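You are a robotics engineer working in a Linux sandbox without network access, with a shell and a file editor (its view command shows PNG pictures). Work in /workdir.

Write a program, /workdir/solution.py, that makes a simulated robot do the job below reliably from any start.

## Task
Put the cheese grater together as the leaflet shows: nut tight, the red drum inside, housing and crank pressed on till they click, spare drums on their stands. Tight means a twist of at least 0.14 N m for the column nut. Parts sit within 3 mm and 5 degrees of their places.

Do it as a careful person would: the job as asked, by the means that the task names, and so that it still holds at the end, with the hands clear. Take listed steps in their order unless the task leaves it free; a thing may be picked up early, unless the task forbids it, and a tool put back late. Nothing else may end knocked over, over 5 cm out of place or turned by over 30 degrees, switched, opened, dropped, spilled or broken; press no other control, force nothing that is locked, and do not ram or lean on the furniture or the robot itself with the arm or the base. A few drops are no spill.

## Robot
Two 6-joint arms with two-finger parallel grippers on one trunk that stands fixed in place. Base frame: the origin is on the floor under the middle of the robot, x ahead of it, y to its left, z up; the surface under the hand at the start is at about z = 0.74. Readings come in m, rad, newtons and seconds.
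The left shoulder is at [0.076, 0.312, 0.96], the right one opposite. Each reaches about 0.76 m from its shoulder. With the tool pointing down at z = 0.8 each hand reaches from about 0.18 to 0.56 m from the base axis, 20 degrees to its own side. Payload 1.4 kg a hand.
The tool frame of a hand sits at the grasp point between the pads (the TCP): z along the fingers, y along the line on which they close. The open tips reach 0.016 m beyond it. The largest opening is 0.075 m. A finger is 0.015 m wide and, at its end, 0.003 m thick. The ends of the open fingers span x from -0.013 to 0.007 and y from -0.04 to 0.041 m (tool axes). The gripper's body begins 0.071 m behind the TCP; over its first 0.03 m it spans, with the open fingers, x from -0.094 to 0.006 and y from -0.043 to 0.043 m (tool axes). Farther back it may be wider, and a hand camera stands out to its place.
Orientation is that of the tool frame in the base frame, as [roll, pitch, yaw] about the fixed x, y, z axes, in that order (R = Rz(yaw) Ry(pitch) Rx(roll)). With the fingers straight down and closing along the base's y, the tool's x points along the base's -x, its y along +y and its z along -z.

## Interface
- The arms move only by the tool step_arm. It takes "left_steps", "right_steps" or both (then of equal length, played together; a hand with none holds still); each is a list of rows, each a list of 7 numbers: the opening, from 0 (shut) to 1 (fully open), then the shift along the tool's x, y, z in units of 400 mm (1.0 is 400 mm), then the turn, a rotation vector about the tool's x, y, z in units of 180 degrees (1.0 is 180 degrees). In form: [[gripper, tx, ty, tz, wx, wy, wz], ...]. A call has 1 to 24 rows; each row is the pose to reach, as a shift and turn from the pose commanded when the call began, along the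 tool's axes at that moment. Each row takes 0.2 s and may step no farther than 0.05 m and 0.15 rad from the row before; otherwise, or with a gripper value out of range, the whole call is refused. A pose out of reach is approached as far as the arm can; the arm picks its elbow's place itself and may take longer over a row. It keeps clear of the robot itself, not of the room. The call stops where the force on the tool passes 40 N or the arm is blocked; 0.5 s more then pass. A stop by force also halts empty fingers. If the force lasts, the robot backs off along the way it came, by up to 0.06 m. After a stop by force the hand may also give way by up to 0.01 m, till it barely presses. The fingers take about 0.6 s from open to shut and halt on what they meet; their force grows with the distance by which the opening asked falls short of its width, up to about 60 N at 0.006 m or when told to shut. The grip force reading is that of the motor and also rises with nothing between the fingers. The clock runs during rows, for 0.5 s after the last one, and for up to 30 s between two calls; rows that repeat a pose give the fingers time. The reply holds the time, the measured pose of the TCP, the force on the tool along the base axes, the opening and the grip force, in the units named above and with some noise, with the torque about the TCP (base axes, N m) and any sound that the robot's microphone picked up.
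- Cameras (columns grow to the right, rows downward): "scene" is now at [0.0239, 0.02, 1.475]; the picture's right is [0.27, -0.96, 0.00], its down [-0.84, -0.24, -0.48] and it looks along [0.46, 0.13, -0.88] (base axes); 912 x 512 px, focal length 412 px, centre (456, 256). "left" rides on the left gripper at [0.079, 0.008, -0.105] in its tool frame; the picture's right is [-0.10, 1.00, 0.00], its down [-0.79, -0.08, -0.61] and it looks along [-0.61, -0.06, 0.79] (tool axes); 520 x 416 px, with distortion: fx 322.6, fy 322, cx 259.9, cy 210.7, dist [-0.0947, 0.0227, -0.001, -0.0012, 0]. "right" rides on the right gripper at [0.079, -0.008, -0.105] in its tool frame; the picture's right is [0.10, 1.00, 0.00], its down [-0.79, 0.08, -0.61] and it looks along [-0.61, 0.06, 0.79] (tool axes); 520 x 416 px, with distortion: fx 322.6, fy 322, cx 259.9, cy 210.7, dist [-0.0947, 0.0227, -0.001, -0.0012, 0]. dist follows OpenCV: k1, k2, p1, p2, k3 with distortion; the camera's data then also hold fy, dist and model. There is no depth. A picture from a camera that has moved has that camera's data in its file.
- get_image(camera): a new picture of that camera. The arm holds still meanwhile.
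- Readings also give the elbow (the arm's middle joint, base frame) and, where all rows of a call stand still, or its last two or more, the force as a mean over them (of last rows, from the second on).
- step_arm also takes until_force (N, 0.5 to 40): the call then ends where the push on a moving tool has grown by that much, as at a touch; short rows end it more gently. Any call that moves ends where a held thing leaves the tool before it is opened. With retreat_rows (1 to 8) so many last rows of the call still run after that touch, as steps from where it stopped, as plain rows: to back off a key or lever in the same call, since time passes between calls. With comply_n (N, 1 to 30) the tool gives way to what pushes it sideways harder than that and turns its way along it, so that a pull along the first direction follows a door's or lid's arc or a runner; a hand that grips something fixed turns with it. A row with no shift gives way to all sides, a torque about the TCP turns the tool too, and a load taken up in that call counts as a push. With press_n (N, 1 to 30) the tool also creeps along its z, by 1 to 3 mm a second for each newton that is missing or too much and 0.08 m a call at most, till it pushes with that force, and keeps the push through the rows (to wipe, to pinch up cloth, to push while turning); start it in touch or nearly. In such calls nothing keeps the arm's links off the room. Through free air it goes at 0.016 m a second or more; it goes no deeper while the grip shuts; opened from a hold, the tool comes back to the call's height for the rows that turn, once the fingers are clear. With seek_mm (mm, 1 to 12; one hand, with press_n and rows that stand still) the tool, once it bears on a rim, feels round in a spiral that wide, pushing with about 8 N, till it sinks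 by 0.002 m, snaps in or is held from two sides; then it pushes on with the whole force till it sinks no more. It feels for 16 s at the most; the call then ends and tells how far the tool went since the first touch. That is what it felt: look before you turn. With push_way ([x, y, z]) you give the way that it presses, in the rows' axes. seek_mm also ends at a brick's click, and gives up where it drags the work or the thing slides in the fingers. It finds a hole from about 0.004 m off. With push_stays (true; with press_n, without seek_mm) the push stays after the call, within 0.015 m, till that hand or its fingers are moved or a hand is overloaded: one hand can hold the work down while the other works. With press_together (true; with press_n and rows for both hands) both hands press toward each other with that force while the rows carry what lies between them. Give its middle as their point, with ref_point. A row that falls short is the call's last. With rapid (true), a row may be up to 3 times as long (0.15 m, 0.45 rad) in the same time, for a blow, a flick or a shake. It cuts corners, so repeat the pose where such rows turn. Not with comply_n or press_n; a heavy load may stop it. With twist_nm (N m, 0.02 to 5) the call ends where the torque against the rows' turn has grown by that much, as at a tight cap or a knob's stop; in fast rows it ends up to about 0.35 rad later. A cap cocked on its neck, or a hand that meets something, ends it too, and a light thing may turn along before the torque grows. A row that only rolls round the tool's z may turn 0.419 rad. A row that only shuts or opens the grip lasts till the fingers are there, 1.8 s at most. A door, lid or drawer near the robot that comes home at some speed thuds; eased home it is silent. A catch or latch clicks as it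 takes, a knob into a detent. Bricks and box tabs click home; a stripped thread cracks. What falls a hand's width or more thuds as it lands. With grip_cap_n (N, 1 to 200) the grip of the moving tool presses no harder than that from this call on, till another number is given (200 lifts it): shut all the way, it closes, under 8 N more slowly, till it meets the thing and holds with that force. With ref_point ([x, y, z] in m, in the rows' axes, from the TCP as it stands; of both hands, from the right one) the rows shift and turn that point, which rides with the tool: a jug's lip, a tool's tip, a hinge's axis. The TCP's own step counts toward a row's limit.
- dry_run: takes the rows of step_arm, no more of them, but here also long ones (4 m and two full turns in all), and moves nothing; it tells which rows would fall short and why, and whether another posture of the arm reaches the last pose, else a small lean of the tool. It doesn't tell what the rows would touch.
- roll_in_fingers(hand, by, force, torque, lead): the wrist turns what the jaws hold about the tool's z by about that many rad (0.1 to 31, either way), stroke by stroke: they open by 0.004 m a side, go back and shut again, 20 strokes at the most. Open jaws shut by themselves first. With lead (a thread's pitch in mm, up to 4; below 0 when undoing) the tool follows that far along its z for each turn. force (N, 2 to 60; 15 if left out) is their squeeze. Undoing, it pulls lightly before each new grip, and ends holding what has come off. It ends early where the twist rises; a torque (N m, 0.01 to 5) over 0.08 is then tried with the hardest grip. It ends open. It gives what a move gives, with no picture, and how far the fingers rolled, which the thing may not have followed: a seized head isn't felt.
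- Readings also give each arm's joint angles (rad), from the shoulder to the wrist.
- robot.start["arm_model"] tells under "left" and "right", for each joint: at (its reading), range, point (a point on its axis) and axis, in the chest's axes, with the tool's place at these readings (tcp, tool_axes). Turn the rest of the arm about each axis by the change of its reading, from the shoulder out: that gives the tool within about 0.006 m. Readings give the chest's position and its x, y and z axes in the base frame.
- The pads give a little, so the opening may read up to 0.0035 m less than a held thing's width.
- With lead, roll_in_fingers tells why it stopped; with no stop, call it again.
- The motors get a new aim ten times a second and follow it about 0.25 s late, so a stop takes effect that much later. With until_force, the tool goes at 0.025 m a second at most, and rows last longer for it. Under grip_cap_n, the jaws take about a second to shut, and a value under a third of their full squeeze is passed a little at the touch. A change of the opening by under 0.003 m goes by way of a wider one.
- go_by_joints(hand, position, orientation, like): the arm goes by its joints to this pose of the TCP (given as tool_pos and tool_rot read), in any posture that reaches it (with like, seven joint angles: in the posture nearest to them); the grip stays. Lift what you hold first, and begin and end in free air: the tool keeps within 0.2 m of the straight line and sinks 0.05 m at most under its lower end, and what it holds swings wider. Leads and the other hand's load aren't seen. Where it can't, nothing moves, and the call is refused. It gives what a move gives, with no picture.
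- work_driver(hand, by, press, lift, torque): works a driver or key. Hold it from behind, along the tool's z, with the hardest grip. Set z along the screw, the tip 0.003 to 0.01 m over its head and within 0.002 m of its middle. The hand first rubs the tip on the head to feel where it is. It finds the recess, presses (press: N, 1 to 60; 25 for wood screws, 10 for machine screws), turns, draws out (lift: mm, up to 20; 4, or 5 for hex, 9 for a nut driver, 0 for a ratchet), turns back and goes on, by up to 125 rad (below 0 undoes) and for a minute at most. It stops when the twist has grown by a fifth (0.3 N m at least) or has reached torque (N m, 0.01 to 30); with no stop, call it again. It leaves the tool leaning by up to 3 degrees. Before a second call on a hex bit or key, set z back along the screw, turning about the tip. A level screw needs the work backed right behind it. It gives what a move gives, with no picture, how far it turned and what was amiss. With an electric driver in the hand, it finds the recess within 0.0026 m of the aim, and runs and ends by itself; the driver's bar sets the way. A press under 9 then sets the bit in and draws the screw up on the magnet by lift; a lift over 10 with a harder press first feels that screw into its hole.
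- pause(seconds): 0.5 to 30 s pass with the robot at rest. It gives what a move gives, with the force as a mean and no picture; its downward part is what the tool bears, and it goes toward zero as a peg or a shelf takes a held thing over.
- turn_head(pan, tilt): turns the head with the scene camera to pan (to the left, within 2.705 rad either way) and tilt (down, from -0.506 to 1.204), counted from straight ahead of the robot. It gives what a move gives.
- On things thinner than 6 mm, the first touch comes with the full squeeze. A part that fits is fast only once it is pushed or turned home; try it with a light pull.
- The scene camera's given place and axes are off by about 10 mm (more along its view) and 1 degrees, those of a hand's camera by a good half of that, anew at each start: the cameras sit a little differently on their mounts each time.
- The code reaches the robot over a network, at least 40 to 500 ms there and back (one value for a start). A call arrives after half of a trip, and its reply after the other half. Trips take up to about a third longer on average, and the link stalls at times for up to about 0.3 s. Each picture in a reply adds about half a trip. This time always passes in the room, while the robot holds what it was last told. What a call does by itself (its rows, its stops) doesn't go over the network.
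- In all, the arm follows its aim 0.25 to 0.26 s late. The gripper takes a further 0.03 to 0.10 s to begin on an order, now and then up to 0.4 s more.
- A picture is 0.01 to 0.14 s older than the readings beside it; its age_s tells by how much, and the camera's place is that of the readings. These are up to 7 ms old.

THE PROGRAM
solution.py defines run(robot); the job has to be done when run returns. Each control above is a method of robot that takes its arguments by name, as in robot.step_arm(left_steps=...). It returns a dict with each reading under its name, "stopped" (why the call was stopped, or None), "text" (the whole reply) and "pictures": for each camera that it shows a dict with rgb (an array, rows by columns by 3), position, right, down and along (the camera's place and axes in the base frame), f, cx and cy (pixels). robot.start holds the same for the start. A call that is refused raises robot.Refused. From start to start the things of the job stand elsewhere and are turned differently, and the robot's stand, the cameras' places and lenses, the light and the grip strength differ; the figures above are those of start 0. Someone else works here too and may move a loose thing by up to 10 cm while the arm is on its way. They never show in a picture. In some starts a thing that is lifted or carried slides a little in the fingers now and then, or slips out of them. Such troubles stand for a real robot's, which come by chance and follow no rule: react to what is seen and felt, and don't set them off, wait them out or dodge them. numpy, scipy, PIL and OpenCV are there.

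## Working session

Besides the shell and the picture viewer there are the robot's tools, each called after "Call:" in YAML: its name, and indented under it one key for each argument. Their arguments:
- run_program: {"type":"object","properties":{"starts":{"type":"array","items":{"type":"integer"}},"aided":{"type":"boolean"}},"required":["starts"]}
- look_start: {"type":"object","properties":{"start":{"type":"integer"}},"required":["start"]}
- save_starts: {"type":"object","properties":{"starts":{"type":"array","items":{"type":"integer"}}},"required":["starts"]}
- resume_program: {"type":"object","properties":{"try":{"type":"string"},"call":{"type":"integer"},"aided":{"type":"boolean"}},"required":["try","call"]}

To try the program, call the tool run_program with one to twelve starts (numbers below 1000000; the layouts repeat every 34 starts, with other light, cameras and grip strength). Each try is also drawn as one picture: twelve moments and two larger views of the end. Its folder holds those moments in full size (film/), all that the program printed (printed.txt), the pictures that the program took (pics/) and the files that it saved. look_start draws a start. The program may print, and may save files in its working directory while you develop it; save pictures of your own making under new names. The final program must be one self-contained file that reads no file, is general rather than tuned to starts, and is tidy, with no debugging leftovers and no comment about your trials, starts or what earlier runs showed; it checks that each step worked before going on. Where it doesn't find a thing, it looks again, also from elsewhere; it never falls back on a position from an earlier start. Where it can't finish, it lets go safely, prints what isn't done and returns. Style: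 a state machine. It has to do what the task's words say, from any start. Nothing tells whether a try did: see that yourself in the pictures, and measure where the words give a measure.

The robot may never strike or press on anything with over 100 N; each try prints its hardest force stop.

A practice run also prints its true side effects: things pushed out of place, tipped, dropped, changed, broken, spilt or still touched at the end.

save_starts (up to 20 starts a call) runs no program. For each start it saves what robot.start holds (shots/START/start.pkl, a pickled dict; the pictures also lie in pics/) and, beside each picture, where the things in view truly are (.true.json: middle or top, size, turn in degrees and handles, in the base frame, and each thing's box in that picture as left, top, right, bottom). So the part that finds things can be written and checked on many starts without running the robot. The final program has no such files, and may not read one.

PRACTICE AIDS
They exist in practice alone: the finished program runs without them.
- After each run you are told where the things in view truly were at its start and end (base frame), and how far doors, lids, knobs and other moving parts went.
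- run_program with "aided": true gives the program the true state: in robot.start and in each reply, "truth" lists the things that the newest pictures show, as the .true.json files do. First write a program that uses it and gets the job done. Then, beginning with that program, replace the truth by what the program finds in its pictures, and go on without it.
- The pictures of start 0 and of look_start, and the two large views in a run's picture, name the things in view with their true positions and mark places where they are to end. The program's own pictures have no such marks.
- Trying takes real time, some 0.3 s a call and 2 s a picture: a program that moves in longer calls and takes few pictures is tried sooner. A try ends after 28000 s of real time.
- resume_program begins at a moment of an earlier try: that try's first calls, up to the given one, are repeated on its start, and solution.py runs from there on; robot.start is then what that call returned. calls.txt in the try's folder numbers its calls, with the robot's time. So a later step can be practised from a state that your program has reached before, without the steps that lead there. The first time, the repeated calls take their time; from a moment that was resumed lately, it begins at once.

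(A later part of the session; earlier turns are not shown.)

```bash
cd /workdir && ls && wc -l src/*.py dev/*.py && cat src/a_math.py src/b_shape.py
```

```text
dev
pics
runs
shots
solution.py
src
start0
v
   188 src/a_math.py
   133 src/b_shape.py
   160 src/c_view.py
   142 src/d_kit.py
   167 src/e_belief.py
   134 src/f_track.py
    95 src/g_body.py
   260 src/h_world.py
   306 src/i_plan.py
   153 src/j_move.py
    85 src/k_eyes.py
   218 src/l_skill.py
   145 src/m_job.py
    28 dev/e1.py
    11 dev/e2.py
    17 dev/e3.py
    21 dev/e4.py
     1 dev/e5.py
    10 dev/ed.py
    62 dev/fake.py
    25 dev/fr.py
    47 dev/geo.py
    16 dev/k0.py
    46 dev/lib.py
     8 dev/mk.py
    13 dev/mont.py
   146 dev/sfm.py
    32 dev/show.py
     6 dev/st.py
    13 dev/t1.py
    36 dev/t10.py
    10 dev/t11.py
    16 dev/t12.py
    15 dev/t2.py
    11 dev/t3.py
     8 dev/t4.py
    34 dev/t5.py
     6 dev/t6.py
    11 dev/t7.py
    20 dev/t8.py
    50 dev/t9.py
    14 dev/tab.py
    95 dev/tail.py
    28 dev/x0.py
    53 dev/x1.py
    49 dev/x2.py
  3144 total
from itertools import product

import cv2
import numpy as np
from scipy.linalg import block_diag
from scipy.spatial import cKDTree
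from scipy.spatial.transform import Rotation

DEG = np.pi / 180
MM = 1e-3
EX, EY, EZ = np.eye(3)
HANDS = ("left", "right")


# ----------------------------------------------------------------------------
# Rigid motions
# ----------------------------------------------------------------------------

def unit(v):
    v = np.asarray(v, float)
    return v / (np.linalg.norm(v, axis=-1, keepdims=True) + 1e-12)


def norm(v):
    return float(np.linalg.norm(v))


def rot(w):
    return cv2.Rodrigues(np.asarray(w, float))[0]


def rotvec(R):
    return Rotation.from_matrix(R[:3, :3]).as_rotvec()


def pose(p=(0, 0, 0), R=None):
    T = np.eye(4)
    T[:3, 3] = p
    if R is not None:
        T[:3, :3] = R
    return T


def inv(T):
    return pose(-T[:3, :3].T @ T[:3, 3], T[:3, :3].T)


def apply(T, pts):
    if T.ndim == 3:
        return pts @ T[:, :3, :3].transpose(0, 2, 1) + T[:, None, :3, 3]
    return np.asarray(pts, float) @ T[:3, :3].T + T[:3, 3]


def shifted(T, d):
    T = T.copy()
    T[..., :3, 3] += d
    return T


def turned(T, w, about):
    R = rot(w)
    return pose(about + R @ (T[:3, 3] - about), R @ T[:3, :3])


def gap(A, B):
    """Shift and turn, in the common frame, that lead from pose A to pose B."""
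    return np.r_[B[:3, 3] - A[:3, 3], rotvec(B[:3, :3] @ A[:3, :3].T)]


def nudged(T, d):
    return pose(T[:3, 3] + d[:3], rot(d[3:]) @ T[:3, :3])


def carry(d):
    """Maps a small motion about one point to the same motion about a point that lies d away."""
    A = np.eye(6)
    A[:3, 3:] = [[0, d[2], -d[1]], [-d[2], 0, d[0]], [d[1], -d[0], 0]]
    return A


def both(R):
    """Applies a rotation to the shift and to the turn of a small motion."""
    A = np.zeros((6, 6))
    A[:3, :3] = A[3:, 3:] = R[:3, :3]
    return A


def spread(shift, turn):
    """Covariance of a small motion, from deviations in mm and degrees."""
    return np.diag(np.r_[np.ones(3) * shift * MM, np.ones(3) * turn * DEG] ** 2)


def ramp(x, zero, one):
    return np.clip((x - zero) / (one - zero), 0, 1)


def wrap(a):
    return (a + np.pi) % (2 * np.pi) - np.pi


def frame_z(z, x_hint=None):
    """A rotation whose third column is z and whose first is near x_hint."""
    z = unit(z)
    if x_hint is None:
        x_hint = EX if abs(z[0]) < 0.9 else EY
    y = unit(np.cross(z, x_hint))
    return np.column_stack([np.cross(y, z), y, z])


# ----------------------------------------------------------------------------
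# Arm kinematics
# ----------------------------------------------------------------------------

class Chain:
    """Forward and closed-form inverse kinematics of one arm, from its arm_model."""

    USED = [0, 1, 3, 4, 5, 6]

    def __init__(self, model, chest):
        back = pose(chest)
        points, axes = [], []
        for i in self.USED:
            a, p = unit(model["axis"][i]), np.array(model["point"][i])
            points.append(apply(back, p))
            axes.append(np.round(back[:3, :3] @ a))
            back = back @ turned(np.eye(4), -a * model["at"][i], p)
        self.points, self.axes = np.array(points), np.array(axes)
        self.home = back @ pose(model["tcp"], np.array(model["tool_axes"]).T)
        self.home[:3, :3] = np.round(self.home[:3, :3])
        self.low, self.high = np.array(model["range"])[self.USED].T
        p = self.points
        wrist = np.array([p[5][0], p[0][1], p[5][2]])
        self.wrist_in_tool = apply(inv(self.home), wrist)
        self.upper, self.fore = norm(p[2] - p[1]), norm(p[3] - p[2])
        self.crook = np.arctan2(p[3][0] - p[2][0], p[3][2] - p[2][2])
        self.neck = wrist[2] - p[3][2]
        self.sign = self.axes[0][2]

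    def links(self, q):
        T, out = np.eye(4), []
        for a, p, angle in zip(self.axes, self.points, q):
            R = rot(a * angle)
            T = T @ pose(p - R @ p, R)
            out.append(T)
        return out

    def forward(self, q):
        return self.links(q)[-1] @ self.home

    def elbow_and_wrist(self, q):
        """Places of the third and fourth joints for a stack of joint angles."""
        out = np.column_stack([np.cos(q[:, 0]), self.sign * np.sin(q[:, 0]), 0 * q[:, 0]])
        lean, slope = q[:, 1:2], q[:, 1:2] + q[:, 2:3] + self.crook
        shoulder = self.points[1] + (self.points[1, 0] - self.points[0, 0]) * (out - EX)
        elbow = shoulder + self.upper * (np.sin(lean) * out + np.cos(lean) * EZ)
        return elbow, elbow + self.fore * (np.sin(slope) * out + np.cos(slope) * EZ)

    def jacobian(self, q):
        """Shift of the TCP and turn of the tool, in the base frame, per joint angle."""
        links = self.links(q)
        tcp = (links[-1] @ self.home)[:3, 3]
        axes = np.array([T[:3, :3] @ a for T, a in zip(links, self.axes)])
        points = np.array([apply(T, p) for T, p in zip(links, self.points)])
        return np.vstack([np.cross(axes, tcp - points).T, axes.T])

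    def inverse(self, T):
        """Joint angles for a stack of tool poses, and the room (rad) left to the nearest limit."""
        T = np.asarray(T).reshape(-1, 4, 4)
        p = self.points
        w = T[:, :3, :3] @ self.wrist_in_tool + T[:, :3, 3]
        yaw = np.arctan2(w[:, 1] - p[0][1], w[:, 0] - p[0][0])
        c, s = np.cos(yaw), np.sin(yaw)
        x, z = T[:, :3, 0], T[:, :3, 2]
        z_out, z_side = c * z[:, 0] + s * z[:, 1], c * z[:, 1] - s * z[:, 0]
        pitch = np.arctan2(z_out, z[:, 2]) % (2 * np.pi)
        out = np.hypot(w[:, 0] - p[0][0], w[:, 1] - p[0][1]) - (p[1][0] - p[0][0]) - self.neck * np.sin(pitch)
        up = w[:, 2] - p[1][2] - self.neck * np.cos(pitch)
        cos_bend = (out ** 2 + up ** 2 - self.upper ** 2 - self.fore ** 2) / (2 * self.upper * self.fore)
        bend = np.arccos(np.clip(cos_bend, -1, 1))
        lean = np.arctan2(out, up) - np.arctan2(self.fore * np.sin(bend), self.upper + self.fore * np.cos(bend))
        x_unrolled = np.column_stack([c * np.cos(pitch), s * np.cos(pitch), -np.sin(pitch)])
        roll = np.arctan2((np.cross(x_unrolled, x) * z).sum(1), (x_unrolled * x).sum(1))
        elbow = bend - self.crook
        q = np.column_stack([self.sign * yaw, lean, elbow, wrap(pitch - lean - elbow),
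                             np.arccos(np.clip(self.sign * z_side, -1, 1)), self.sign * roll])
        room = np.minimum(q - self.low, self.high - q).min(1)
        stretch = np.where(cos_bend < 1, bend, -np.sqrt(2 * np.abs(cos_bend - 1)))
        return q, np.minimum(room, 0.5 * (stretch - 0.2))


# ----------------------------------------------------------------------------
# Meshes and the edges that they show
# ----------------------------------------------------------------------------

def lathe(profile, at=(0, 0, 0), R=None, sides=32):
    """Rings of a turned surface; profile rows are (radius, height) in mm, solid on their left."""
    a = (np.arange(sides) + 0.5) * 2 * np.pi / sides
    rings = [np.column_stack([r * np.cos(a), r * np.sin(a), np.full(sides, z)]) for r, z in profile]
    return apply(pose(at, R), np.array(rings)) * MM, "sharp" if sides <= 8 else "round"


def loft(profile, at=(0, 0, 0), R=None):
    """Rings of a surface with rounded corners; rows are (half x, half y, corner radius, height)."""
    a = np.concatenate([(k + np.linspace(0, 1, 5)) * np.pi / 2 for k in range(4)])
    sx, sy = np.repeat([1, -1, -1, 1], 5), np.repeat([1, 1, -1, -1], 5)
    rings = [np.column_stack([sx * (hx - r) + r * np.cos(a), sy * (hy - r) + r * np.sin(a), np.full(20, z)])
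             for hx, hy, r, z in profile]
    return apply(pose(at, R), np.array(rings)) * MM, "boxy"


def block(hx, hy, r, z0, z1, at=(0, 0, 0), R=None):
    return loft([(0, 0, 0, z0), (hx, hy, r, z0), (hx, hy, r, z1), (0, 0, 0, z1)], at, R)


class Mesh:
    """Triangles of a thing, and points along every edge of it that can show in a picture."""

    def __init__(self, surfaces, spacing=1.5 * MM, clear=False):
        self.clear, self.spacing = clear, spacing
        vertices, triangles, edges = [], [], []
        for rings, kind in surfaces:
            n_rings, n = rings.shape[:2]
            index = sum(map(len, vertices)) + np.arange(n_rings * n).reshape(n_rings, n)
            vertices.append(rings.reshape(-1, 3))
            after, index_after = np.roll(rings, -1, 1), np.roll(index, -1, 1)
            normal = unit(np.cross(after[1:] - rings[:-1], rings[1:] - after[:-1]) / MM ** 2)
            triangles.append(np.stack([index[:-1], index_after[:-1], index_after[1:]], -1).reshape(-1, 3))
            triangles.append(np.stack([index[:-1], index_after[1:], index[1:]], -1).reshape(-1, 3))
            closed = np.allclose(rings[0], rings[-1])
            for i in range(n_rings - 1):
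                for k in range(n):
                    here = normal[i, k]
                    if i or closed:
                        below = normal[i - 1, k]
                        edges.append((index[i, k], index_after[i, k], here, below, here, below))
                    flanks = (np.zeros(3), np.zeros(3))
                    if kind == "sharp":
                        flanks = (here, normal[i, k - 1])
                    elif kind == "boxy" and k % 5 == 2 and norm(rings[i, k + 2] - rings[i, k - 2]) < 8 * MM:
                        flanks = (normal[i, k + 2], normal[i, k - 3])
                    if here @ normal[i, k - 1] < 0.9999:
                        edges.append((index[i, k], index[i + 1, k], here, normal[i, k - 1], *flanks))
        self.vertices = v = np.vstack(vertices)
        t = np.vstack(triangles)
        self.triangles = t[np.linalg.norm(np.cross(v[t[:, 1]] - v[t[:, 0]], v[t[:, 2]] - v[t[:, 0]]), axis=1) > 1e-8]
        self.middle = (v.min(0) + v.max(0)) / 2
        self.radius = np.linalg.norm(v - self.middle, axis=1).max()
        a, b = np.array([e[:2] for e in edges]).T
        length = np.linalg.norm(v[b] - v[a], axis=1)
        run = np.cumsum(length)
        along = np.arange(spacing / 2, run[-1], spacing)
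        e = np.searchsorted(run, along)
        self.ends, self.share = (a[e], b[e]), (1 - (run[e] - along) / length[e])[:, None]
        self.points = v[a[e]] + (v[b[e]] - v[a[e]]) * self.share
        self.tangents = unit(v[b[e]] - v[a[e]])
        self.flanks = np.array([edge[2:] for edge in edges], np.float32)[e]
        self.rank = (np.arange(len(e)) * 0.6180339887) % 1

    def skin(self, count):
        """Points strewn evenly over the surface, and its normals there."""
        rng = np.random.default_rng(0)
        corners = self.vertices[self.triangles]
        normals = np.cross(corners[:, 1] - corners[:, 0], corners[:, 2] - corners[:, 0])
        area = np.linalg.norm(normals, axis=1)
        i = rng.choice(len(area), count, p=area / area.sum())
        return np.einsum("nk,nkj->nj", rng.dirichlet(np.ones(3), count), corners[i]), normals[i] / area[i, None]

    def outline(self, eye, spacing):
        """Edge points that face an eye (own axes), and which of them lie on a silhouette."""
        i = np.flatnonzero(self.rank < self.spacing / spacing)
        facing = np.einsum("nkj,nj->nk", self.flanks[i], unit(eye - self.points[i]))
        rim = facing[:, 0] * facing[:, 1] < 0
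        keep = rim | (facing[:, 2:].min(1) > 0.05)
        return i[keep], rim[keep]

    def hides(self, T, pts, slack=0.8 * MM):
        """Which points (camera axes) lie behind this mesh, placed at T in the camera's axes."""
        hidden = np.zeros(len(pts), bool)
        middle, rays = apply(T, self.middle), unit(pts)
        far = np.linalg.norm(pts, axis=1)
        near = np.flatnonzero((middle @ middle - (rays @ middle) ** 2 < self.radius ** 2)
                              & (far > norm(middle) - self.radius))
        if self.clear or not len(near):
            return hidden
        a, b, c = apply(T, self.vertices)[self.triangles.T]
        bc = np.cross(b, c)
        det = (a * bc).sum(1)
        front = det < -1e-12
        a, b, c, det = a[front], b[front], c[front], det[front, None]
        probe = (pts[near] - slack * rays[near]).T.astype(np.float32)
        u, v, w = ((m / det).astype(np.float32) @ probe for m in (bc[front], np.cross(c, a), np.cross(a, b)))
        hidden[near] = ((u >= 0) & (v >= 0) & (w >= 0) & (u + v + w > 1)).any(0)
        return hidden


class Solid:
    """A prism with rounded corners, for clearances; sizes are given in mm."""

    def __init__(self, hx, hy, r, z0, z1, at=(0, 0, 0), R=None):
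        self.T = pose(np.array(at) * MM, R) @ pose([0, 0, (z0 + z1) / 2 * MM])
        self.half, self.r = np.array([hx - r, hy - r, (z1 - z0) / 2]) * MM, r * MM

    def samples(self):
        """Points on the rims of the prism and round its waist."""
        a = (np.arange(12) + 0.5) * np.pi / 6
        ring = np.column_stack([np.cos(a), np.sin(a)])
        ring = self.r * ring + np.clip(1.5 * ring, -1, 1) * self.half[:2]
        return apply(self.T, [(*xy, z * self.half[2]) for z in (-1, 0, 1) for xy in ring])

    def beside(self, pts):
        """Signed distance of points, given in the prism's own axes, from its outline in plan."""
        x, y = np.abs(pts[..., 0]) - self.half[0], np.abs(pts[..., 1]) - self.half[1]
        return np.sqrt(np.maximum(x, 0) ** 2 + np.maximum(y, 0) ** 2) + np.minimum(np.maximum(x, y), 0) - self.r

    def distance(self, pts):
        flat, z = self.beside(pts), np.abs(pts[..., 2]) - self.half[2]
        return np.sqrt(np.maximum(flat, 0) ** 2 + np.maximum(z, 0) ** 2) + np.minimum(np.maximum(flat, z), 0)


def rod(r, z0, z1, at=(0, 0, 0), R=None):
    return Solid(r, r, r, z0, z1, at, R)
```

```bash
cd /workdir && cat src/d_kit.py src/i_plan.py
```

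```text
# ----------------------------------------------------------------------------
# The kit: shapes in mm, each in its own axes with z up from its underside
# ----------------------------------------------------------------------------

TABLE = 0.74
ALONG_X = rot(EY * np.pi / 2)
ON_X, ON_Y, ANY = (0, 180), (90, 270), range(0, 360, 15)


class Kind:
    """A shape: its mesh, its solids, its symmetry about z and the ways it can lie.

    fold is 0 for a round shape. A rest is the direction, in the shape's axes, that points down.
    A grip is a place for the pads, the headings of the line on which they close, the width there,
    how far from the fingertips it lies, and a cost.
    """

    def __init__(self, surfaces, solids, fold=1, rests=(), grips=(), spacing=1.5, clear=False, unpainted=(0, 0),
                 lean_step=10):
        self.mesh = Mesh(surfaces, spacing * MM, clear)
        pts, normals = self.mesh.skin(700)
        painted = (pts[:, 2] <= unpainted[0] * MM) | (pts[:, 2] >= unpainted[1] * MM)
        self.paint = pts[painted][:260], normals[painted][:260]
        self.solids, self.fold, self.grips, self.lean_step = solids, fold, grips, lean_step
        self.hull = np.vstack([solid.samples() for solid in solids])
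        self.clarity = 0.34 if clear else 0.42
        self.rests = [frame_z(-unit(down)).T for down in rests]

    def ways_to_lie(self, step=20):
        """Every rest, turned about the vertical in steps as far as that makes a difference."""
        for R in self.rests:
            sweep = {0: 1, 1: 360, 2: 180}[self.fold] if abs(R[2, 2]) > 0.99 else 360
            yield from (rot(EZ * yaw * DEG) @ R for yaw in range(0, sweep, step))

    def laid(self, R, xy, floor):
        """The pose, turned by R, that has its middle over xy and its lowest point on the floor."""
        return pose([*(xy[:2] - (R @ self.mesh.middle)[:2]), floor - (self.mesh.vertices @ R[2]).min()], R)


def stand_at(x):
    return lathe([(22.3, 14), (22, 14), (22, 20.4), (18.9, 23.5), (0, 23.5)], (x, 44.3, 0))


BOARD = Kind(
    [block(430, 165, 1, 0, 12), block(430, 5.8, 1, 12, 35.3, (0, 159, 0))],
    [Solid(430, 165, 0, 0, 12), Solid(430, 6, 0, 0, 38, (0, 159, 0))],
    rests=[-EZ], spacing=6)
BASE = Kind(
    [loft([(130, 80, 20, 2), (130, 80, 20, 12.2), (128.2, 78.2, 18.2, 14), (0, 0, 0, 14)]),
     stand_at(-96), stand_at(-26),
     lathe([(25, 14), (29, 14), (29, 17.3), (27, 17.3), (25, 14)], (-24, -35, 0)),
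     loft([(22.4, 61.4, 1, 14), (26, 65, 3, 14), (26, 65, 3, 18), (24, 63, 1, 18), (22.4, 61.4, 1, 14)], (55, 6, 0)),
     lathe([(2.9, 14), (2.9, 32), (0, 32)], (55, 47, 0), sides=12)],
    [Solid(130, 80, 20, 0, 14), rod(22, 0, 24, (-96, 44.3, 0)), rod(22, 0, 24, (-26, 44.3, 0)),
     rod(29, 0, 18, (-24, -35, 0)), Solid(26, 65, 3, 0, 18, (55, 6, 0)), rod(3, 0, 32, (55, 47, 0))],
    rests=[-EZ])
COLUMN = Kind(
    [block(22, 61.1, 0.3, 0, 5.6), lathe([(3.7, 5.6), (3.4, 5.6), (3.4, 0)], (0, 41, 0), sides=16),
     loft([(17.3, 15.3, 4, 5.6), (17, 15, 4, 5.6), (17, 15, 4, 65.3), (12.5, 10.5, 2, 65.3), (12.5, 10.5, 2, 83.2),
           (10.5, 8.5, 1, 85.2), (0, 0, 0, 85.2)], (0, -41.3, 0))],
    [Solid(22, 61, 0, 0, 6), Solid(17, 15, 4, 0, 66, (0, -41, 0)), Solid(12.5, 10.5, 2, 0, 86, (0, -41, 0))],
    rests=[-EZ, (1, 0, 0.083), (-1, 0, 0.083), (0, -1, 0.083), (0, 0.652, 0.758)],
    grips=[((0, -41, 52), ON_X, 34, 14, 0), ((0, -41, 52), ON_Y, 30, 14, 0)])
NUT = Kind(
    [lathe([(0, 0), (13.9, 0), (13.9, 16.1), (0, 18)])],
    [rod(14, 0, 18)],
    fold=0, rests=[-EZ, EX], grips=[((0, 0, 11), range(0, 360, 5), 28, 6, 0)], lean_step=5)
DRUM = Kind(
    [lathe([(0, 70.5), (23, 70.5), (23, 0), (29.1, 0), (29.1, 8.7), (26, 8.7), (26, 21.5), (26, 60), (26, 70.5),
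            (23.5, 74.6), (0, 74.6)]),
     lathe([(8.2, 74.6), (7.9, 74.6), (7.9, 82.9), (5.4, 82.9), (5.4, 96.7), (0, 96.7)], sides=16)],
    [rod(29, 0, 9), rod(26, 0, 75), rod(8, 0, 99)],
    fold=0, rests=[-EZ, (1, 0, 0.05)], unpainted=(20, 62),
    grips=[((0, 0, 56), ANY, 52, 12, 0), ((0, 0, 4), ANY, 58, 6, 0.5)])
HOUSING = Kind(
    [lathe([(28.2, -36.9), (30.5, -36.9), (30.5, 36.9), (8, 36.9), (8, 34), (28.2, 34), (28.2, -36.9)],
           (0, 0, 50.7), ALONG_X),
     loft([(25.1, 22.2, 4.5, 71), (25.1, 22.2, 4.5, 96), (21.8, 18.9, 2, 96), (21.8, 18.9, 2, 73)], (-2.6, 0, 0)),
     loft([(14, 12.5, 2, 20), (14, 12.5, 2, 0), (17, 15.4, 3, 0), (17, 15.4, 3, 24.7)], (-2.6, 0, 0))],
    [rod(30.5, -37, 37, (0, 0, 51), ALONG_X), Solid(25, 22, 4, 51, 98, (-2.5, 0, 0)),
     Solid(17, 15, 3, 0, 51, (-2.5, 0, 0))],
    rests=[-EZ, EZ, EX, -EX, (0, 0.956, -0.292), (0, -0.956, -0.292), (0, 0.983, 0.182), (0, -0.983, 0.182)],
    grips=[((-2.5, 0, 87), ON_Y, 44, 11, 0), ((-2.5, 0, 93), ON_X, 50, 8, 0.2), ((-2.5, 0, 51), ON_Y, 61, 12, 0.4)])
CRANK = Kind(
    [lathe([(0, 0), (11, 0), (11, 21), (0, 21)], sides=24), block(27.5, 6.5, 1, 15.5, 21, (27.5, 0, 0)),
     lathe([(0, 14.5), (11, 14.5), (11, 52.6), (7.5, 56), (0, 56)], (55, 0, 0), sides=24)],
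    [rod(11, 0, 21), Solid(27.5, 6.5, 0, 15, 21, (27.5, 0, 0)), rod(11, 14.5, 56, (55, 0, 0))],
    rests=[-EY, EY], grips=[((0, 0, 15), ANY, 22, 6, 0), ((55, 0, 38), ANY, 22, 7, 0.5)])
CHUTE = Kind(
    [loft([(26.6, 23.4, 3, 0), (28.9, 25.7, 7.8, 0), (28.9, 25.7, 7.8, 8), (25.6, 22.6, 4, 11), (25.6, 22.6, 4, 53.6),
           (22.1, 19.1, 2, 53.6), (22.1, 19.1, 2, 11), (26.6, 23.4, 3, 11), (26.6, 23.4, 3, 0)])],
    [Solid(29, 26, 7, 0, 11), Solid(25.5, 22.5, 4, 0, 55)],
    fold=2, rests=[-EZ, EZ, (1, 0, 0.075), (0, 1, 0.075)], clear=True,
    grips=[((0, 0, 40), ON_X, 51, 12, 0), ((0, 0, 40), ON_Y, 45, 12, 0)])
PUSHER = Kind(
    [loft([(0, 0, 0, 0), (20, 17.9, 1.5, 0), (20, 17.9, 1.5, 60.3)]), block(25, 22.4, 3.5, 60.3, 63.1),
     lathe([(11.4, 63.1), (11.1, 63.1), (11.1, 80.1), (8.9, 82.3), (0, 82.3)], sides=24)],
    [Solid(20, 18, 1, 0, 61), Solid(25.5, 22.5, 3, 60, 64), rod(11, 0, 83)],
    fold=2, rests=[-EZ, (1, 0, -0.083), (0, 1, -0.075)],
    grips=[((0, 0, 76), ANY, 22, 7, 0), ((0, 0, 40), ON_X, 40, 10, 0.3), ((0, 0, 40), ON_Y, 36, 10, 0.3)])
CUP = Kind(
    [lathe([(0, 0), (23.9, 0), (28.5, 51.3), (24.8, 51.3), (20.2, 4.7), (0, 4.7)])],
    [rod(25.5, 0, 52), rod(27, 17, 52), rod(28.5, 35, 52)],
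    fold=0, rests=[-EZ, EZ, (1, 0, -0.088)], grips=[((0, 0, 45), ANY, 57, 11, 0)])
LEAN = rot(-EX * 30 * DEG)
LEAFLET = Kind([block(210, 1, 0.5, 0, 305, R=LEAN)], [Solid(220, 50, 0, 0, 315, (0, 45, -26), LEAN)],
               rests=[-EZ], spacing=6)

# A colour is log(red / green) and log(green / blue) beside the board's, and their deviations.
PALE, CLEAR, DARK, GREY = "pale", "clear", "dark", (-0.21, -0.39, 0.09, 0.13)
PURPLE, GREEN, BLUE = (0.17, -0.78, 0.18, 0.35), (-0.62, 0.3, 0.25, 0.35), (-0.58, -0.85, 0.3, 0.4)
RED, ORANGE, YELLOW = (0.98, 0.1, 0.35, 0.28), (0.5, 0.65, 0.15, 0.35), (0.12, 1.3, 0.12, 0.55)


class Step:
    """One step of the leaflet. Places are in mm in the base's axes: x to the right, y away, z up.

    The part goes on its support along `way` and may touch it over the last `stroke` of that way.
    It is brought to `hover` before that, and the hand lets go of it `short` of its seat.
    A part that clicks has to be pressed over the last `catch`.
    """

    def __init__(self, kind, colour, support, seat, stroke, way=-EZ, turn=None, hover=12, short=0, catch=0):
        self.kind, self.colour, self.support = kind, colour, support
        self.seat, self.way = pose(np.array(seat) * MM, turn), way
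        self.stroke, self.hover, self.short, self.catch = stroke * MM, hover * MM, short * MM, catch * MM


KIT = {
    "column": Step(COLUMN, PALE, "base", (55, 6, 14), 18),
    "nut": Step(NUT, PURPLE, "base", (55, 47, 20), 12, short=6.5),
    "green drum": Step(DRUM, GREEN, "base", (-96, 44.3, 14), 10),
    "blue drum": Step(DRUM, BLUE, "base", (-26, 44.3, 14), 10),
    "housing": Step(HOUSING, PALE, "column", (57.6, -35.2, 80), 20, catch=5),
    "red drum": Step(DRUM, RED, "housing", (11.3, -35.2, 131), 66, EX, ALONG_X, hover=34, short=7),
    "crank": Step(CRANK, DARK, "housing", (95.5, -35.2, 131), 15, -EX, ALONG_X, catch=4),
    "chute": Step(CHUTE, CLEAR, "housing", (55, -35.2, 169), 10),
    "pusher": Step(PUSHER, ORANGE, "housing", (55, -35.2, 163), 61),
    "cup": Step(CUP, YELLOW, "base", (-24, -35, 14), 4),
}


# ----------------------------------------------------------------------------
# Planning: clearances, grasps, paths and places to look from
# ----------------------------------------------------------------------------

REST = np.array([-0.7, -0.15, 1.65, 1.3, np.pi / 2, 0])
PARKED = np.array([-1.75, 0.1, 1.76, 1.2, np.pi / 2, 0])
SPARE, NUT_OPENING = 22 * MM, 39 * MM


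class Obstacles:
    """The table and a set of solids and balls, to measure clearances against."""

    FAR = 0.04

    def __init__(self, placed, balls=None, table=TABLE):
        self.solids = [(solid, inv(T @ solid.T)) for kind, T in placed for solid in kind.solids]
        self.balls, self.table = balls, table

    @classmethod
    def around(cls, world, arm, skip=(), other_arm=True):
        """All that an arm has to keep clear of, but for what it holds and some things to skip."""
        other = world.other(arm)
        placed = [(t.kind, t.T) for t in world.things if t not in skip and t is not arm.load]
        balls = other.beads(other.tool.T[None], other.q[None], other.width) if other_arm else None
        return cls(placed + [(DECK, arm.tool.stand)], balls)

    def clearance(self, middles, radii=0.0):
        """For each of a stack of sets of balls, the smallest gap to anything, up to FAR."""
        gaps = np.minimum((middles[..., 2] - radii).min(1) - self.table, self.FAR)
        centre = middles.mean(1)
        extent = (np.linalg.norm(middles - centre[:, None], axis=2) + radii).max(1)
        for solid, back in self.solids:
            near = np.flatnonzero(solid.distance(apply(back, centre)) - extent < gaps)
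            if len(near):
                gaps[near] = np.minimum(gaps[near], (solid.distance(apply(back, middles[near])) - radii).min(1))
        if self.balls is not None:
            others, sizes = self.balls[0][0], self.balls[1]
            few = (sizes > 0.01) | (np.arange(len(sizes)) % 5 == 0)
            for ball, size in zip(others[few], np.maximum(sizes[few], 0.012)):
                near = np.flatnonzero(np.linalg.norm(centre - ball, axis=1) - extent - size < gaps)
                if len(near):
                    apart = np.linalg.norm(middles[near] - ball, axis=2) - radii - size
                    gaps[near] = np.minimum(gaps[near], apart.min(1))
        return gaps


class Grasps:
    """Ways in which the hand can hold a shape; grasps that its symmetry makes alike share a family."""

    def __init__(self, rows):
        self.G, self.widths, self.costs, self.family = map(np.array, zip(*rows))
        self.families = self.family.max() + 1

    @classmethod
    def of(cls, kind):
        rows, families, itself = [], {}, Obstacles([(kind, np.eye(4))], table=-1)
        for n, (at, headings, width, depth, cost) in enumerate(kind.grips):
            middles, radii = hand_beads(width * MM)
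            for heading, lean, flip in product(headings, range(0, 181, kind.lean_step), (0, 1)):
                R = rot(EZ * (heading - 90) * DEG) @ rot(EY * (180 - lean) * DEG) @ rot(EZ * np.pi * flip)
                G = pose(np.array(at) * MM, R) @ pose([0.2 * depth * MM, 0, (depth - 16) * MM])
                alike = (n, lean, flip, heading % (360 // kind.fold) if kind.fold else 0)
                if itself.clearance(apply(G[None], middles), np.where(radii > 0.01, radii, 0))[0] > -0.6 * MM:
                    rows.append((G, width * MM, cost, families.setdefault(alike, len(families))))
        return cls(rows)

    @classmethod
    def held(cls, arm):
        fold = arm.load.kind.fold or 72
        return cls([(pose(R=rot(EZ * 2 * np.pi * k / fold)) @ inv(arm.load.local), arm.width, 0.0, 0) for k in range(fold)])


GRASPS = {kind: Grasps.of(kind) for kind in {step.kind for step in KIT.values()}}


def opening_for(width):
    return np.minimum(width + SPARE, OPEN)


def way_out(T):
    """The direction in which a hand leaves a grasp: back and up, in the plane of its fingers."""
    y, z = T[..., :3, 1], T[..., :3, 2]
    return unit(0.8 * (EZ - y * y[..., 2:]) - z)


class Station:
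    """A pose at which a part is taken or left, with what each grasp costs there for each arm."""

    def __init__(self, part, T, lift=0.04 * EZ, seat=False):
        self.part, self.T, self.lift, self.seat = part, T, lift, seat
        self.grasps, self.costs = GRASPS[part.kind], {}

    def assess(self, arm, obstacles, wanted=None, slack=0):
        """Fills in the costs of the grasps of the wanted families, and gives each family's least."""
        grasps = self.grasps
        i = np.arange(len(grasps.G)) if wanted is None else np.flatnonzero(wanted[grasps.family])
        T = self.T @ grasps.G[i]
        cost = grasps.costs[i] + 1.2 * np.arccos(np.clip(-T[:, 2, 2], -1, 1)) ** 2
        itself = Obstacles([(self.part.kind, self.T)], table=-1)
        checks = [(0, 0, True), (0, 1, False), (0.05, 0, True), (0.025, 0, True), (0, 0, False)]
        for out, lifted, _ in checks[:3]:
            room = arm.solve(shifted(T, out * way_out(T) + lifted * self.lift))[1]
            i, T, cost = (a[room > 0.06 - 0.05 * slack] for a in (i, T, cost + 0.6 * ramp(room, 0.3, 0.06) ** 2))
        for out, lifted, is_open in checks:
            if not len(i):
                break
            there = shifted(T, out * way_out(T) + lifted * self.lift)
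            widths = opening_for(grasps.widths[i]) if is_open else grasps.widths[i]
            beads = arm.beads(there, arm.solve(there)[0], widths)
            clear = obstacles.clearance(*beads)
            cost = cost + 0.35 * ramp(clear, 0.012, 0) ** 2
            if out:
                clear = np.minimum(clear, itself.clearance(*beads) + 2 * MM)
            i, T, cost = (a[clear > -2 * MM * slack] for a in (i, T, cost))
        self.costs[arm] = np.full(len(grasps.G), np.inf)
        self.costs[arm][i] = cost
        least = np.full(grasps.families, np.inf)
        np.minimum.at(least, grasps.family[i], cost)
        return least

    def best(self, arm, family):
        return int(np.argmin(np.where(self.grasps.family == family, self.costs[arm], np.inf)))


class Transfer:
    """One carry: the arm, its grasp in the part's axes, and the station where the part is left."""

    def __init__(self, arm, family, origin, target, cost):
        i = origin.best(arm, family)
        self.arm, self.grasp, self.width = arm, origin.grasps.G[i], origin.grasps.widths[i]
        self.family, self.target, self.cost = family, target, cost


class Planner:
    """Chooses grasps, stopovers, paths and viewpoints."""

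    STOPOVER_COST = 3.0

    def __init__(self, world):
        self.world = world
        self.rng = np.random.default_rng(0)

    def free_spots(self, part, count=6):
        """Well-spread places on the board with room for a part."""
        world = self.world
        inset = part.kind.mesh.radius * 0.75
        x, y = np.arange(-0.43 + inset, 0.43 - inset, 0.015), np.arange(-0.165 + inset, 0.14 - inset, 0.012)
        spots = apply(world.board.T, np.stack(np.meshgrid(x, y, 0.02), -1).reshape(-1, 3))
        others = Obstacles([(t.kind, t.T) for t in world.things if t not in (part, world.board)], table=-1)
        others.FAR = 0.2
        room = np.minimum(others.clearance(spots[:, None]), world.bare(spots)) - inset
        merit = np.where(room > 0.004, np.minimum(room, 0.04) - 0.3 * np.abs(spots[:, 0] - 0.38), -np.inf)
        chosen = []
        while len(chosen) < count and np.isfinite(merit.max()):
            chosen.append(spots[merit.argmax()])
            merit[np.linalg.norm(spots - chosen[-1], axis=1) < 0.09] = -np.inf
        return chosen

    def stopovers(self, part, any_way_up):
        """Stations on the board at which a part can be put down."""
        others = Obstacles([(t.kind, t.T) for t in self.world.things if t is not part])
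        ways = [R for R in part.kind.ways_to_lie(30) if any_way_up or R[2] @ part.kind.rests[0][2] > 0.99]
        poses = [part.kind.laid(R, spot, TABLE + 12 * MM) for spot in self.free_spots(part) for R in ways]
        return [Station(part, T) for T in poses if others.clearance(apply(T, part.kind.hull)[None] + 6 * MM * EZ) > 4 * MM]

    def seats(self, part):
        """The stations at which a part is let go of when it has been fitted."""
        world, step = self.world, KIT[part.name]
        way = world.base.T[:3, :3] @ step.way
        T = shifted(world.support(part).T @ world.seat(part), -step.short * way)
        return [Station(part, T @ pose(R=rot(EZ * roll * DEG)), (step.short - step.stroke - step.hover) * way, True)
                for roll in range(0, 360, 20 if part.kind is CRANK else 360)]

    def placing(self, arm, stations):
        """The best pose at which an arm can leave its load, held as it is, at one of some stations."""
        obstacles, grasps = Obstacles.around(self.world, arm, other_arm=False), Grasps.held(arm)
        for station in stations:
            station.grasps = grasps
        costs = [station.assess(arm, obstacles, slack=1)[0] for station in stations]
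        if not np.isfinite(costs).any():
            return None
        station = stations[np.argmin(costs)]
        return station.T @ grasps.G[station.best(arm, 0)] @ arm.load.local

    def transfer(self, part, shunned=()):
        """The first carry on the cheapest way to one of a part's seats, with stopovers if need be."""
        arms, families = self.world.arms, GRASPS[part.kind].families
        obstacles = [Obstacles.around(self.world, arm, [part], other_arm=False) for arm in arms]

        def assess(stations, wanted=None):
            masks = [None, None] if wanted is None else wanted.reshape(2, -1)
            return np.array([np.concatenate([s.assess(*entry) for entry in zip(arms, obstacles, masks)])
                             for s in stations]).reshape(len(stations), 2 * families)

        def cheapest(stations, costs):
            if not np.isfinite(costs).any():
                return None
            k, way = np.unravel_index(costs.argmin(), costs.shape)
            return Transfer(arms[way // families], way % families, origin, stations[k], costs.min())

        origin, seats = Station(part, part.T), self.seats(part)
        take, leave = assess([origin])[0], assess(seats)
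        for arm, family in shunned:
            take[arms.index(arm) * families + family] += 1.5
        best = cheapest(seats, take + leave)
        if best is not None and best.cost < take.min() + leave.min() + self.STOPOVER_COST:
            return best
        leave = leave.min(0)
        for thorough in (False, True):
            stops = self.stopovers(part, thorough)
            at = assess(stops, None if thorough else np.isfinite(take) | np.isfinite(leave))
            onward = (at + leave).min(1, initial=np.inf) + self.STOPOVER_COST
            for _ in range(2 * thorough):
                relay = (at + onward[:, None]).min(0, initial=np.inf)
                onward = np.minimum(onward, (at + relay).min(1, initial=np.inf) + self.STOPOVER_COST)
            via = cheapest(stops, take + at + onward[:, None])
            if via is not None or best is not None:
                return min(filter(None, (best, via)), key=lambda t: t.cost)
        return None

    def stroke(self, nut):
        """The arm, and its hand's poses in the base's axes, that turn the nut farthest in one grip."""
        world, best = self.world, (0, None, None)
        for arm, lean in product(world.arms, np.arange(-50, 56, 2.5)):
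            G = pose(12.5 * MM * EZ, rot(EY * (180 - lean) * DEG)) @ pose([1 * MM, 0, -10 * MM])
            poses = np.array([world.seat(nut) @ pose(R=rot(-EZ * turn * DEG)) @ G for turn in range(0, 480, 4)])
            q, room = arm.solve(world.base.T @ poses)
            free = room > 0.03
            if free.any():
                beads = arm.beads(world.base.T @ poses[free], q[free], NUT_OPENING)
                free[free] = Obstacles.around(world, arm, [nut], other_arm=False).clearance(*beads) > -1.5 * MM
            for first, last in np.flatnonzero(np.diff(np.r_[False, free, False])).reshape(-1, 2):
                spare = max(last - first - 28, 0) // 2
                merit = min(last - first, 28) - 1 - 0.03 * abs(lean)
                best = max(best, (merit, arm, poses[first + spare:last - spare]), key=lambda entry: entry[0])
        return best[1:]

    def gaps(self, arm, obstacles, q, width):
        """Clearance of an arm and its load in each of some postures."""
        T = np.array([arm.tool.stand @ arm.chain.forward(row + arm.tool.terms[0]) for row in q])
        gaps = obstacles.clearance(*arm.beads(T, q, width))
        if arm.load is not None:
            gaps = np.minimum(gaps, obstacles.clearance(apply(T @ arm.load.local, arm.load.kind.hull)))
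        return gaps

    def path(self, arm, goal, width):
        """Postures that lead to the goal's through free air, or None."""
        obstacles, start = Obstacles.around(self.world, arm), arm.q
        ends = self.gaps(arm, obstacles, np.array([start, goal]), width)
        A, B = arm.tool.T, arm.tool.place(goal)

        def length(a, b):
            return norm((b - a) * [0.4, 0.4, 0.3, 0.25, 0.17, 0.12])

        def free(a, b):
            q = np.linspace(a, b, 2 + int(length(a, b) / 0.018))
            want = np.array([min(0.022, ends[0] + 0.15 * length(start, row), ends[1] + 0.15 * length(row, goal)) for row in q])
            return all((self.gaps(arm, obstacles, q[k::3], width) > want[k::3] - 1.5 * MM).all() for k in range(min(3, len(q))))

        def exits(T, q, wild):
            moves = [h * EZ + back * unit(arm.chain.points[1] - T[:3, 3]) for h, back in
                     ((0.04, 0), (0.09, 0), (0.03, 0.06), (0.1, 0.08), (0.16, 0.03), (0.2, 0.12), (0.05, 0.15))]
            moves += [d * way_out(T) for d in (0.05, 0.11)] + [d * EY + 0.03 * EZ for d in (-0.08, 0.08)]
            if wild:
                moves = self.rng.normal(0, 0.08, (25, 3)) + 0.07 * EZ
            near = arm.solve(np.array([shifted(T, d) for d in moves]))[0]
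            near = np.clip(near, arm.chain.low + 0.05, arm.chain.high - 0.05)
            return [row for row in near if row[2] + arm.chain.crook > 0.3 and free(q, row)]

        if free(start, goal):
            return [goal]
        firsts, lasts = [start], [goal]
        for wild in (False, True):
            firsts, lasts = firsts + exits(A, start, wild), lasts + exits(B, goal, wild)
            routes = [[a, b] for a in firsts for b in lasts]
            routes += [[a, np.r_[(a[0] + b[0]) / 2, REST[1:3], (a[3:] + b[3:]) / 2], b] for a, b in routes]
            routes.sort(key=lambda r: sum(length(a, b) for a, b in zip([start, *r], [*r, goal])))
            for route in routes[:300]:
                if all(free(a, b) for a, b in zip(route, route[1:])):
                    return [*route, goal]
        return None

    def viewpoints(self, arm, point, far=0.2, prefer=None, subject=()):
        """Postures, best first, from which an arm's camera has a clear view of a point."""
        n = 2500
        heading, dip = self.rng.uniform(-np.pi, np.pi, n), self.rng.uniform(5, 85, n) * DEG
        sight = np.column_stack([np.cos(dip) * np.cos(heading), np.cos(dip) * np.sin(heading), -np.sin(dip)])
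        y = unit(np.cross(sight, self.rng.normal(size=(n, 3))))
        distance = far * self.rng.uniform(0.85, 1.7, n)
        T = np.tile(np.eye(4), (n, 1, 1))
        T[:, :3] = np.stack([np.cross(y, sight), y, sight, point - distance[:, None] * sight], 2)
        T = T @ pose(R=rot(-EX * 0.27)) @ inv(arm.camera.local)
        q, room = arm.solve(T)
        cost = 1.5 * distance / far + 0.5 * np.linalg.norm(q - (arm.q + REST) / 2, axis=1) + (prefer(sight) if prefer else 0)
        i = np.flatnonzero(room > 0.1)
        i = i[np.argsort(cost[i])][:500]
        if not len(i):
            return []
        i = i[Obstacles.around(self.world, arm).clearance(*arm.beads(T[i], q[i], OPEN)) > 0.025]
        if not len(i):
            return []
        line = point - (np.linspace(0.15, 0.9, 14)[:, None] * distance[i, None, None]) * sight[i, None]
        hidden = ramp(Obstacles.around(self.world, arm, subject).clearance(line), 0.012, -0.003)
        return q[i[np.argsort(cost[i] + 3 * hidden)]]
```

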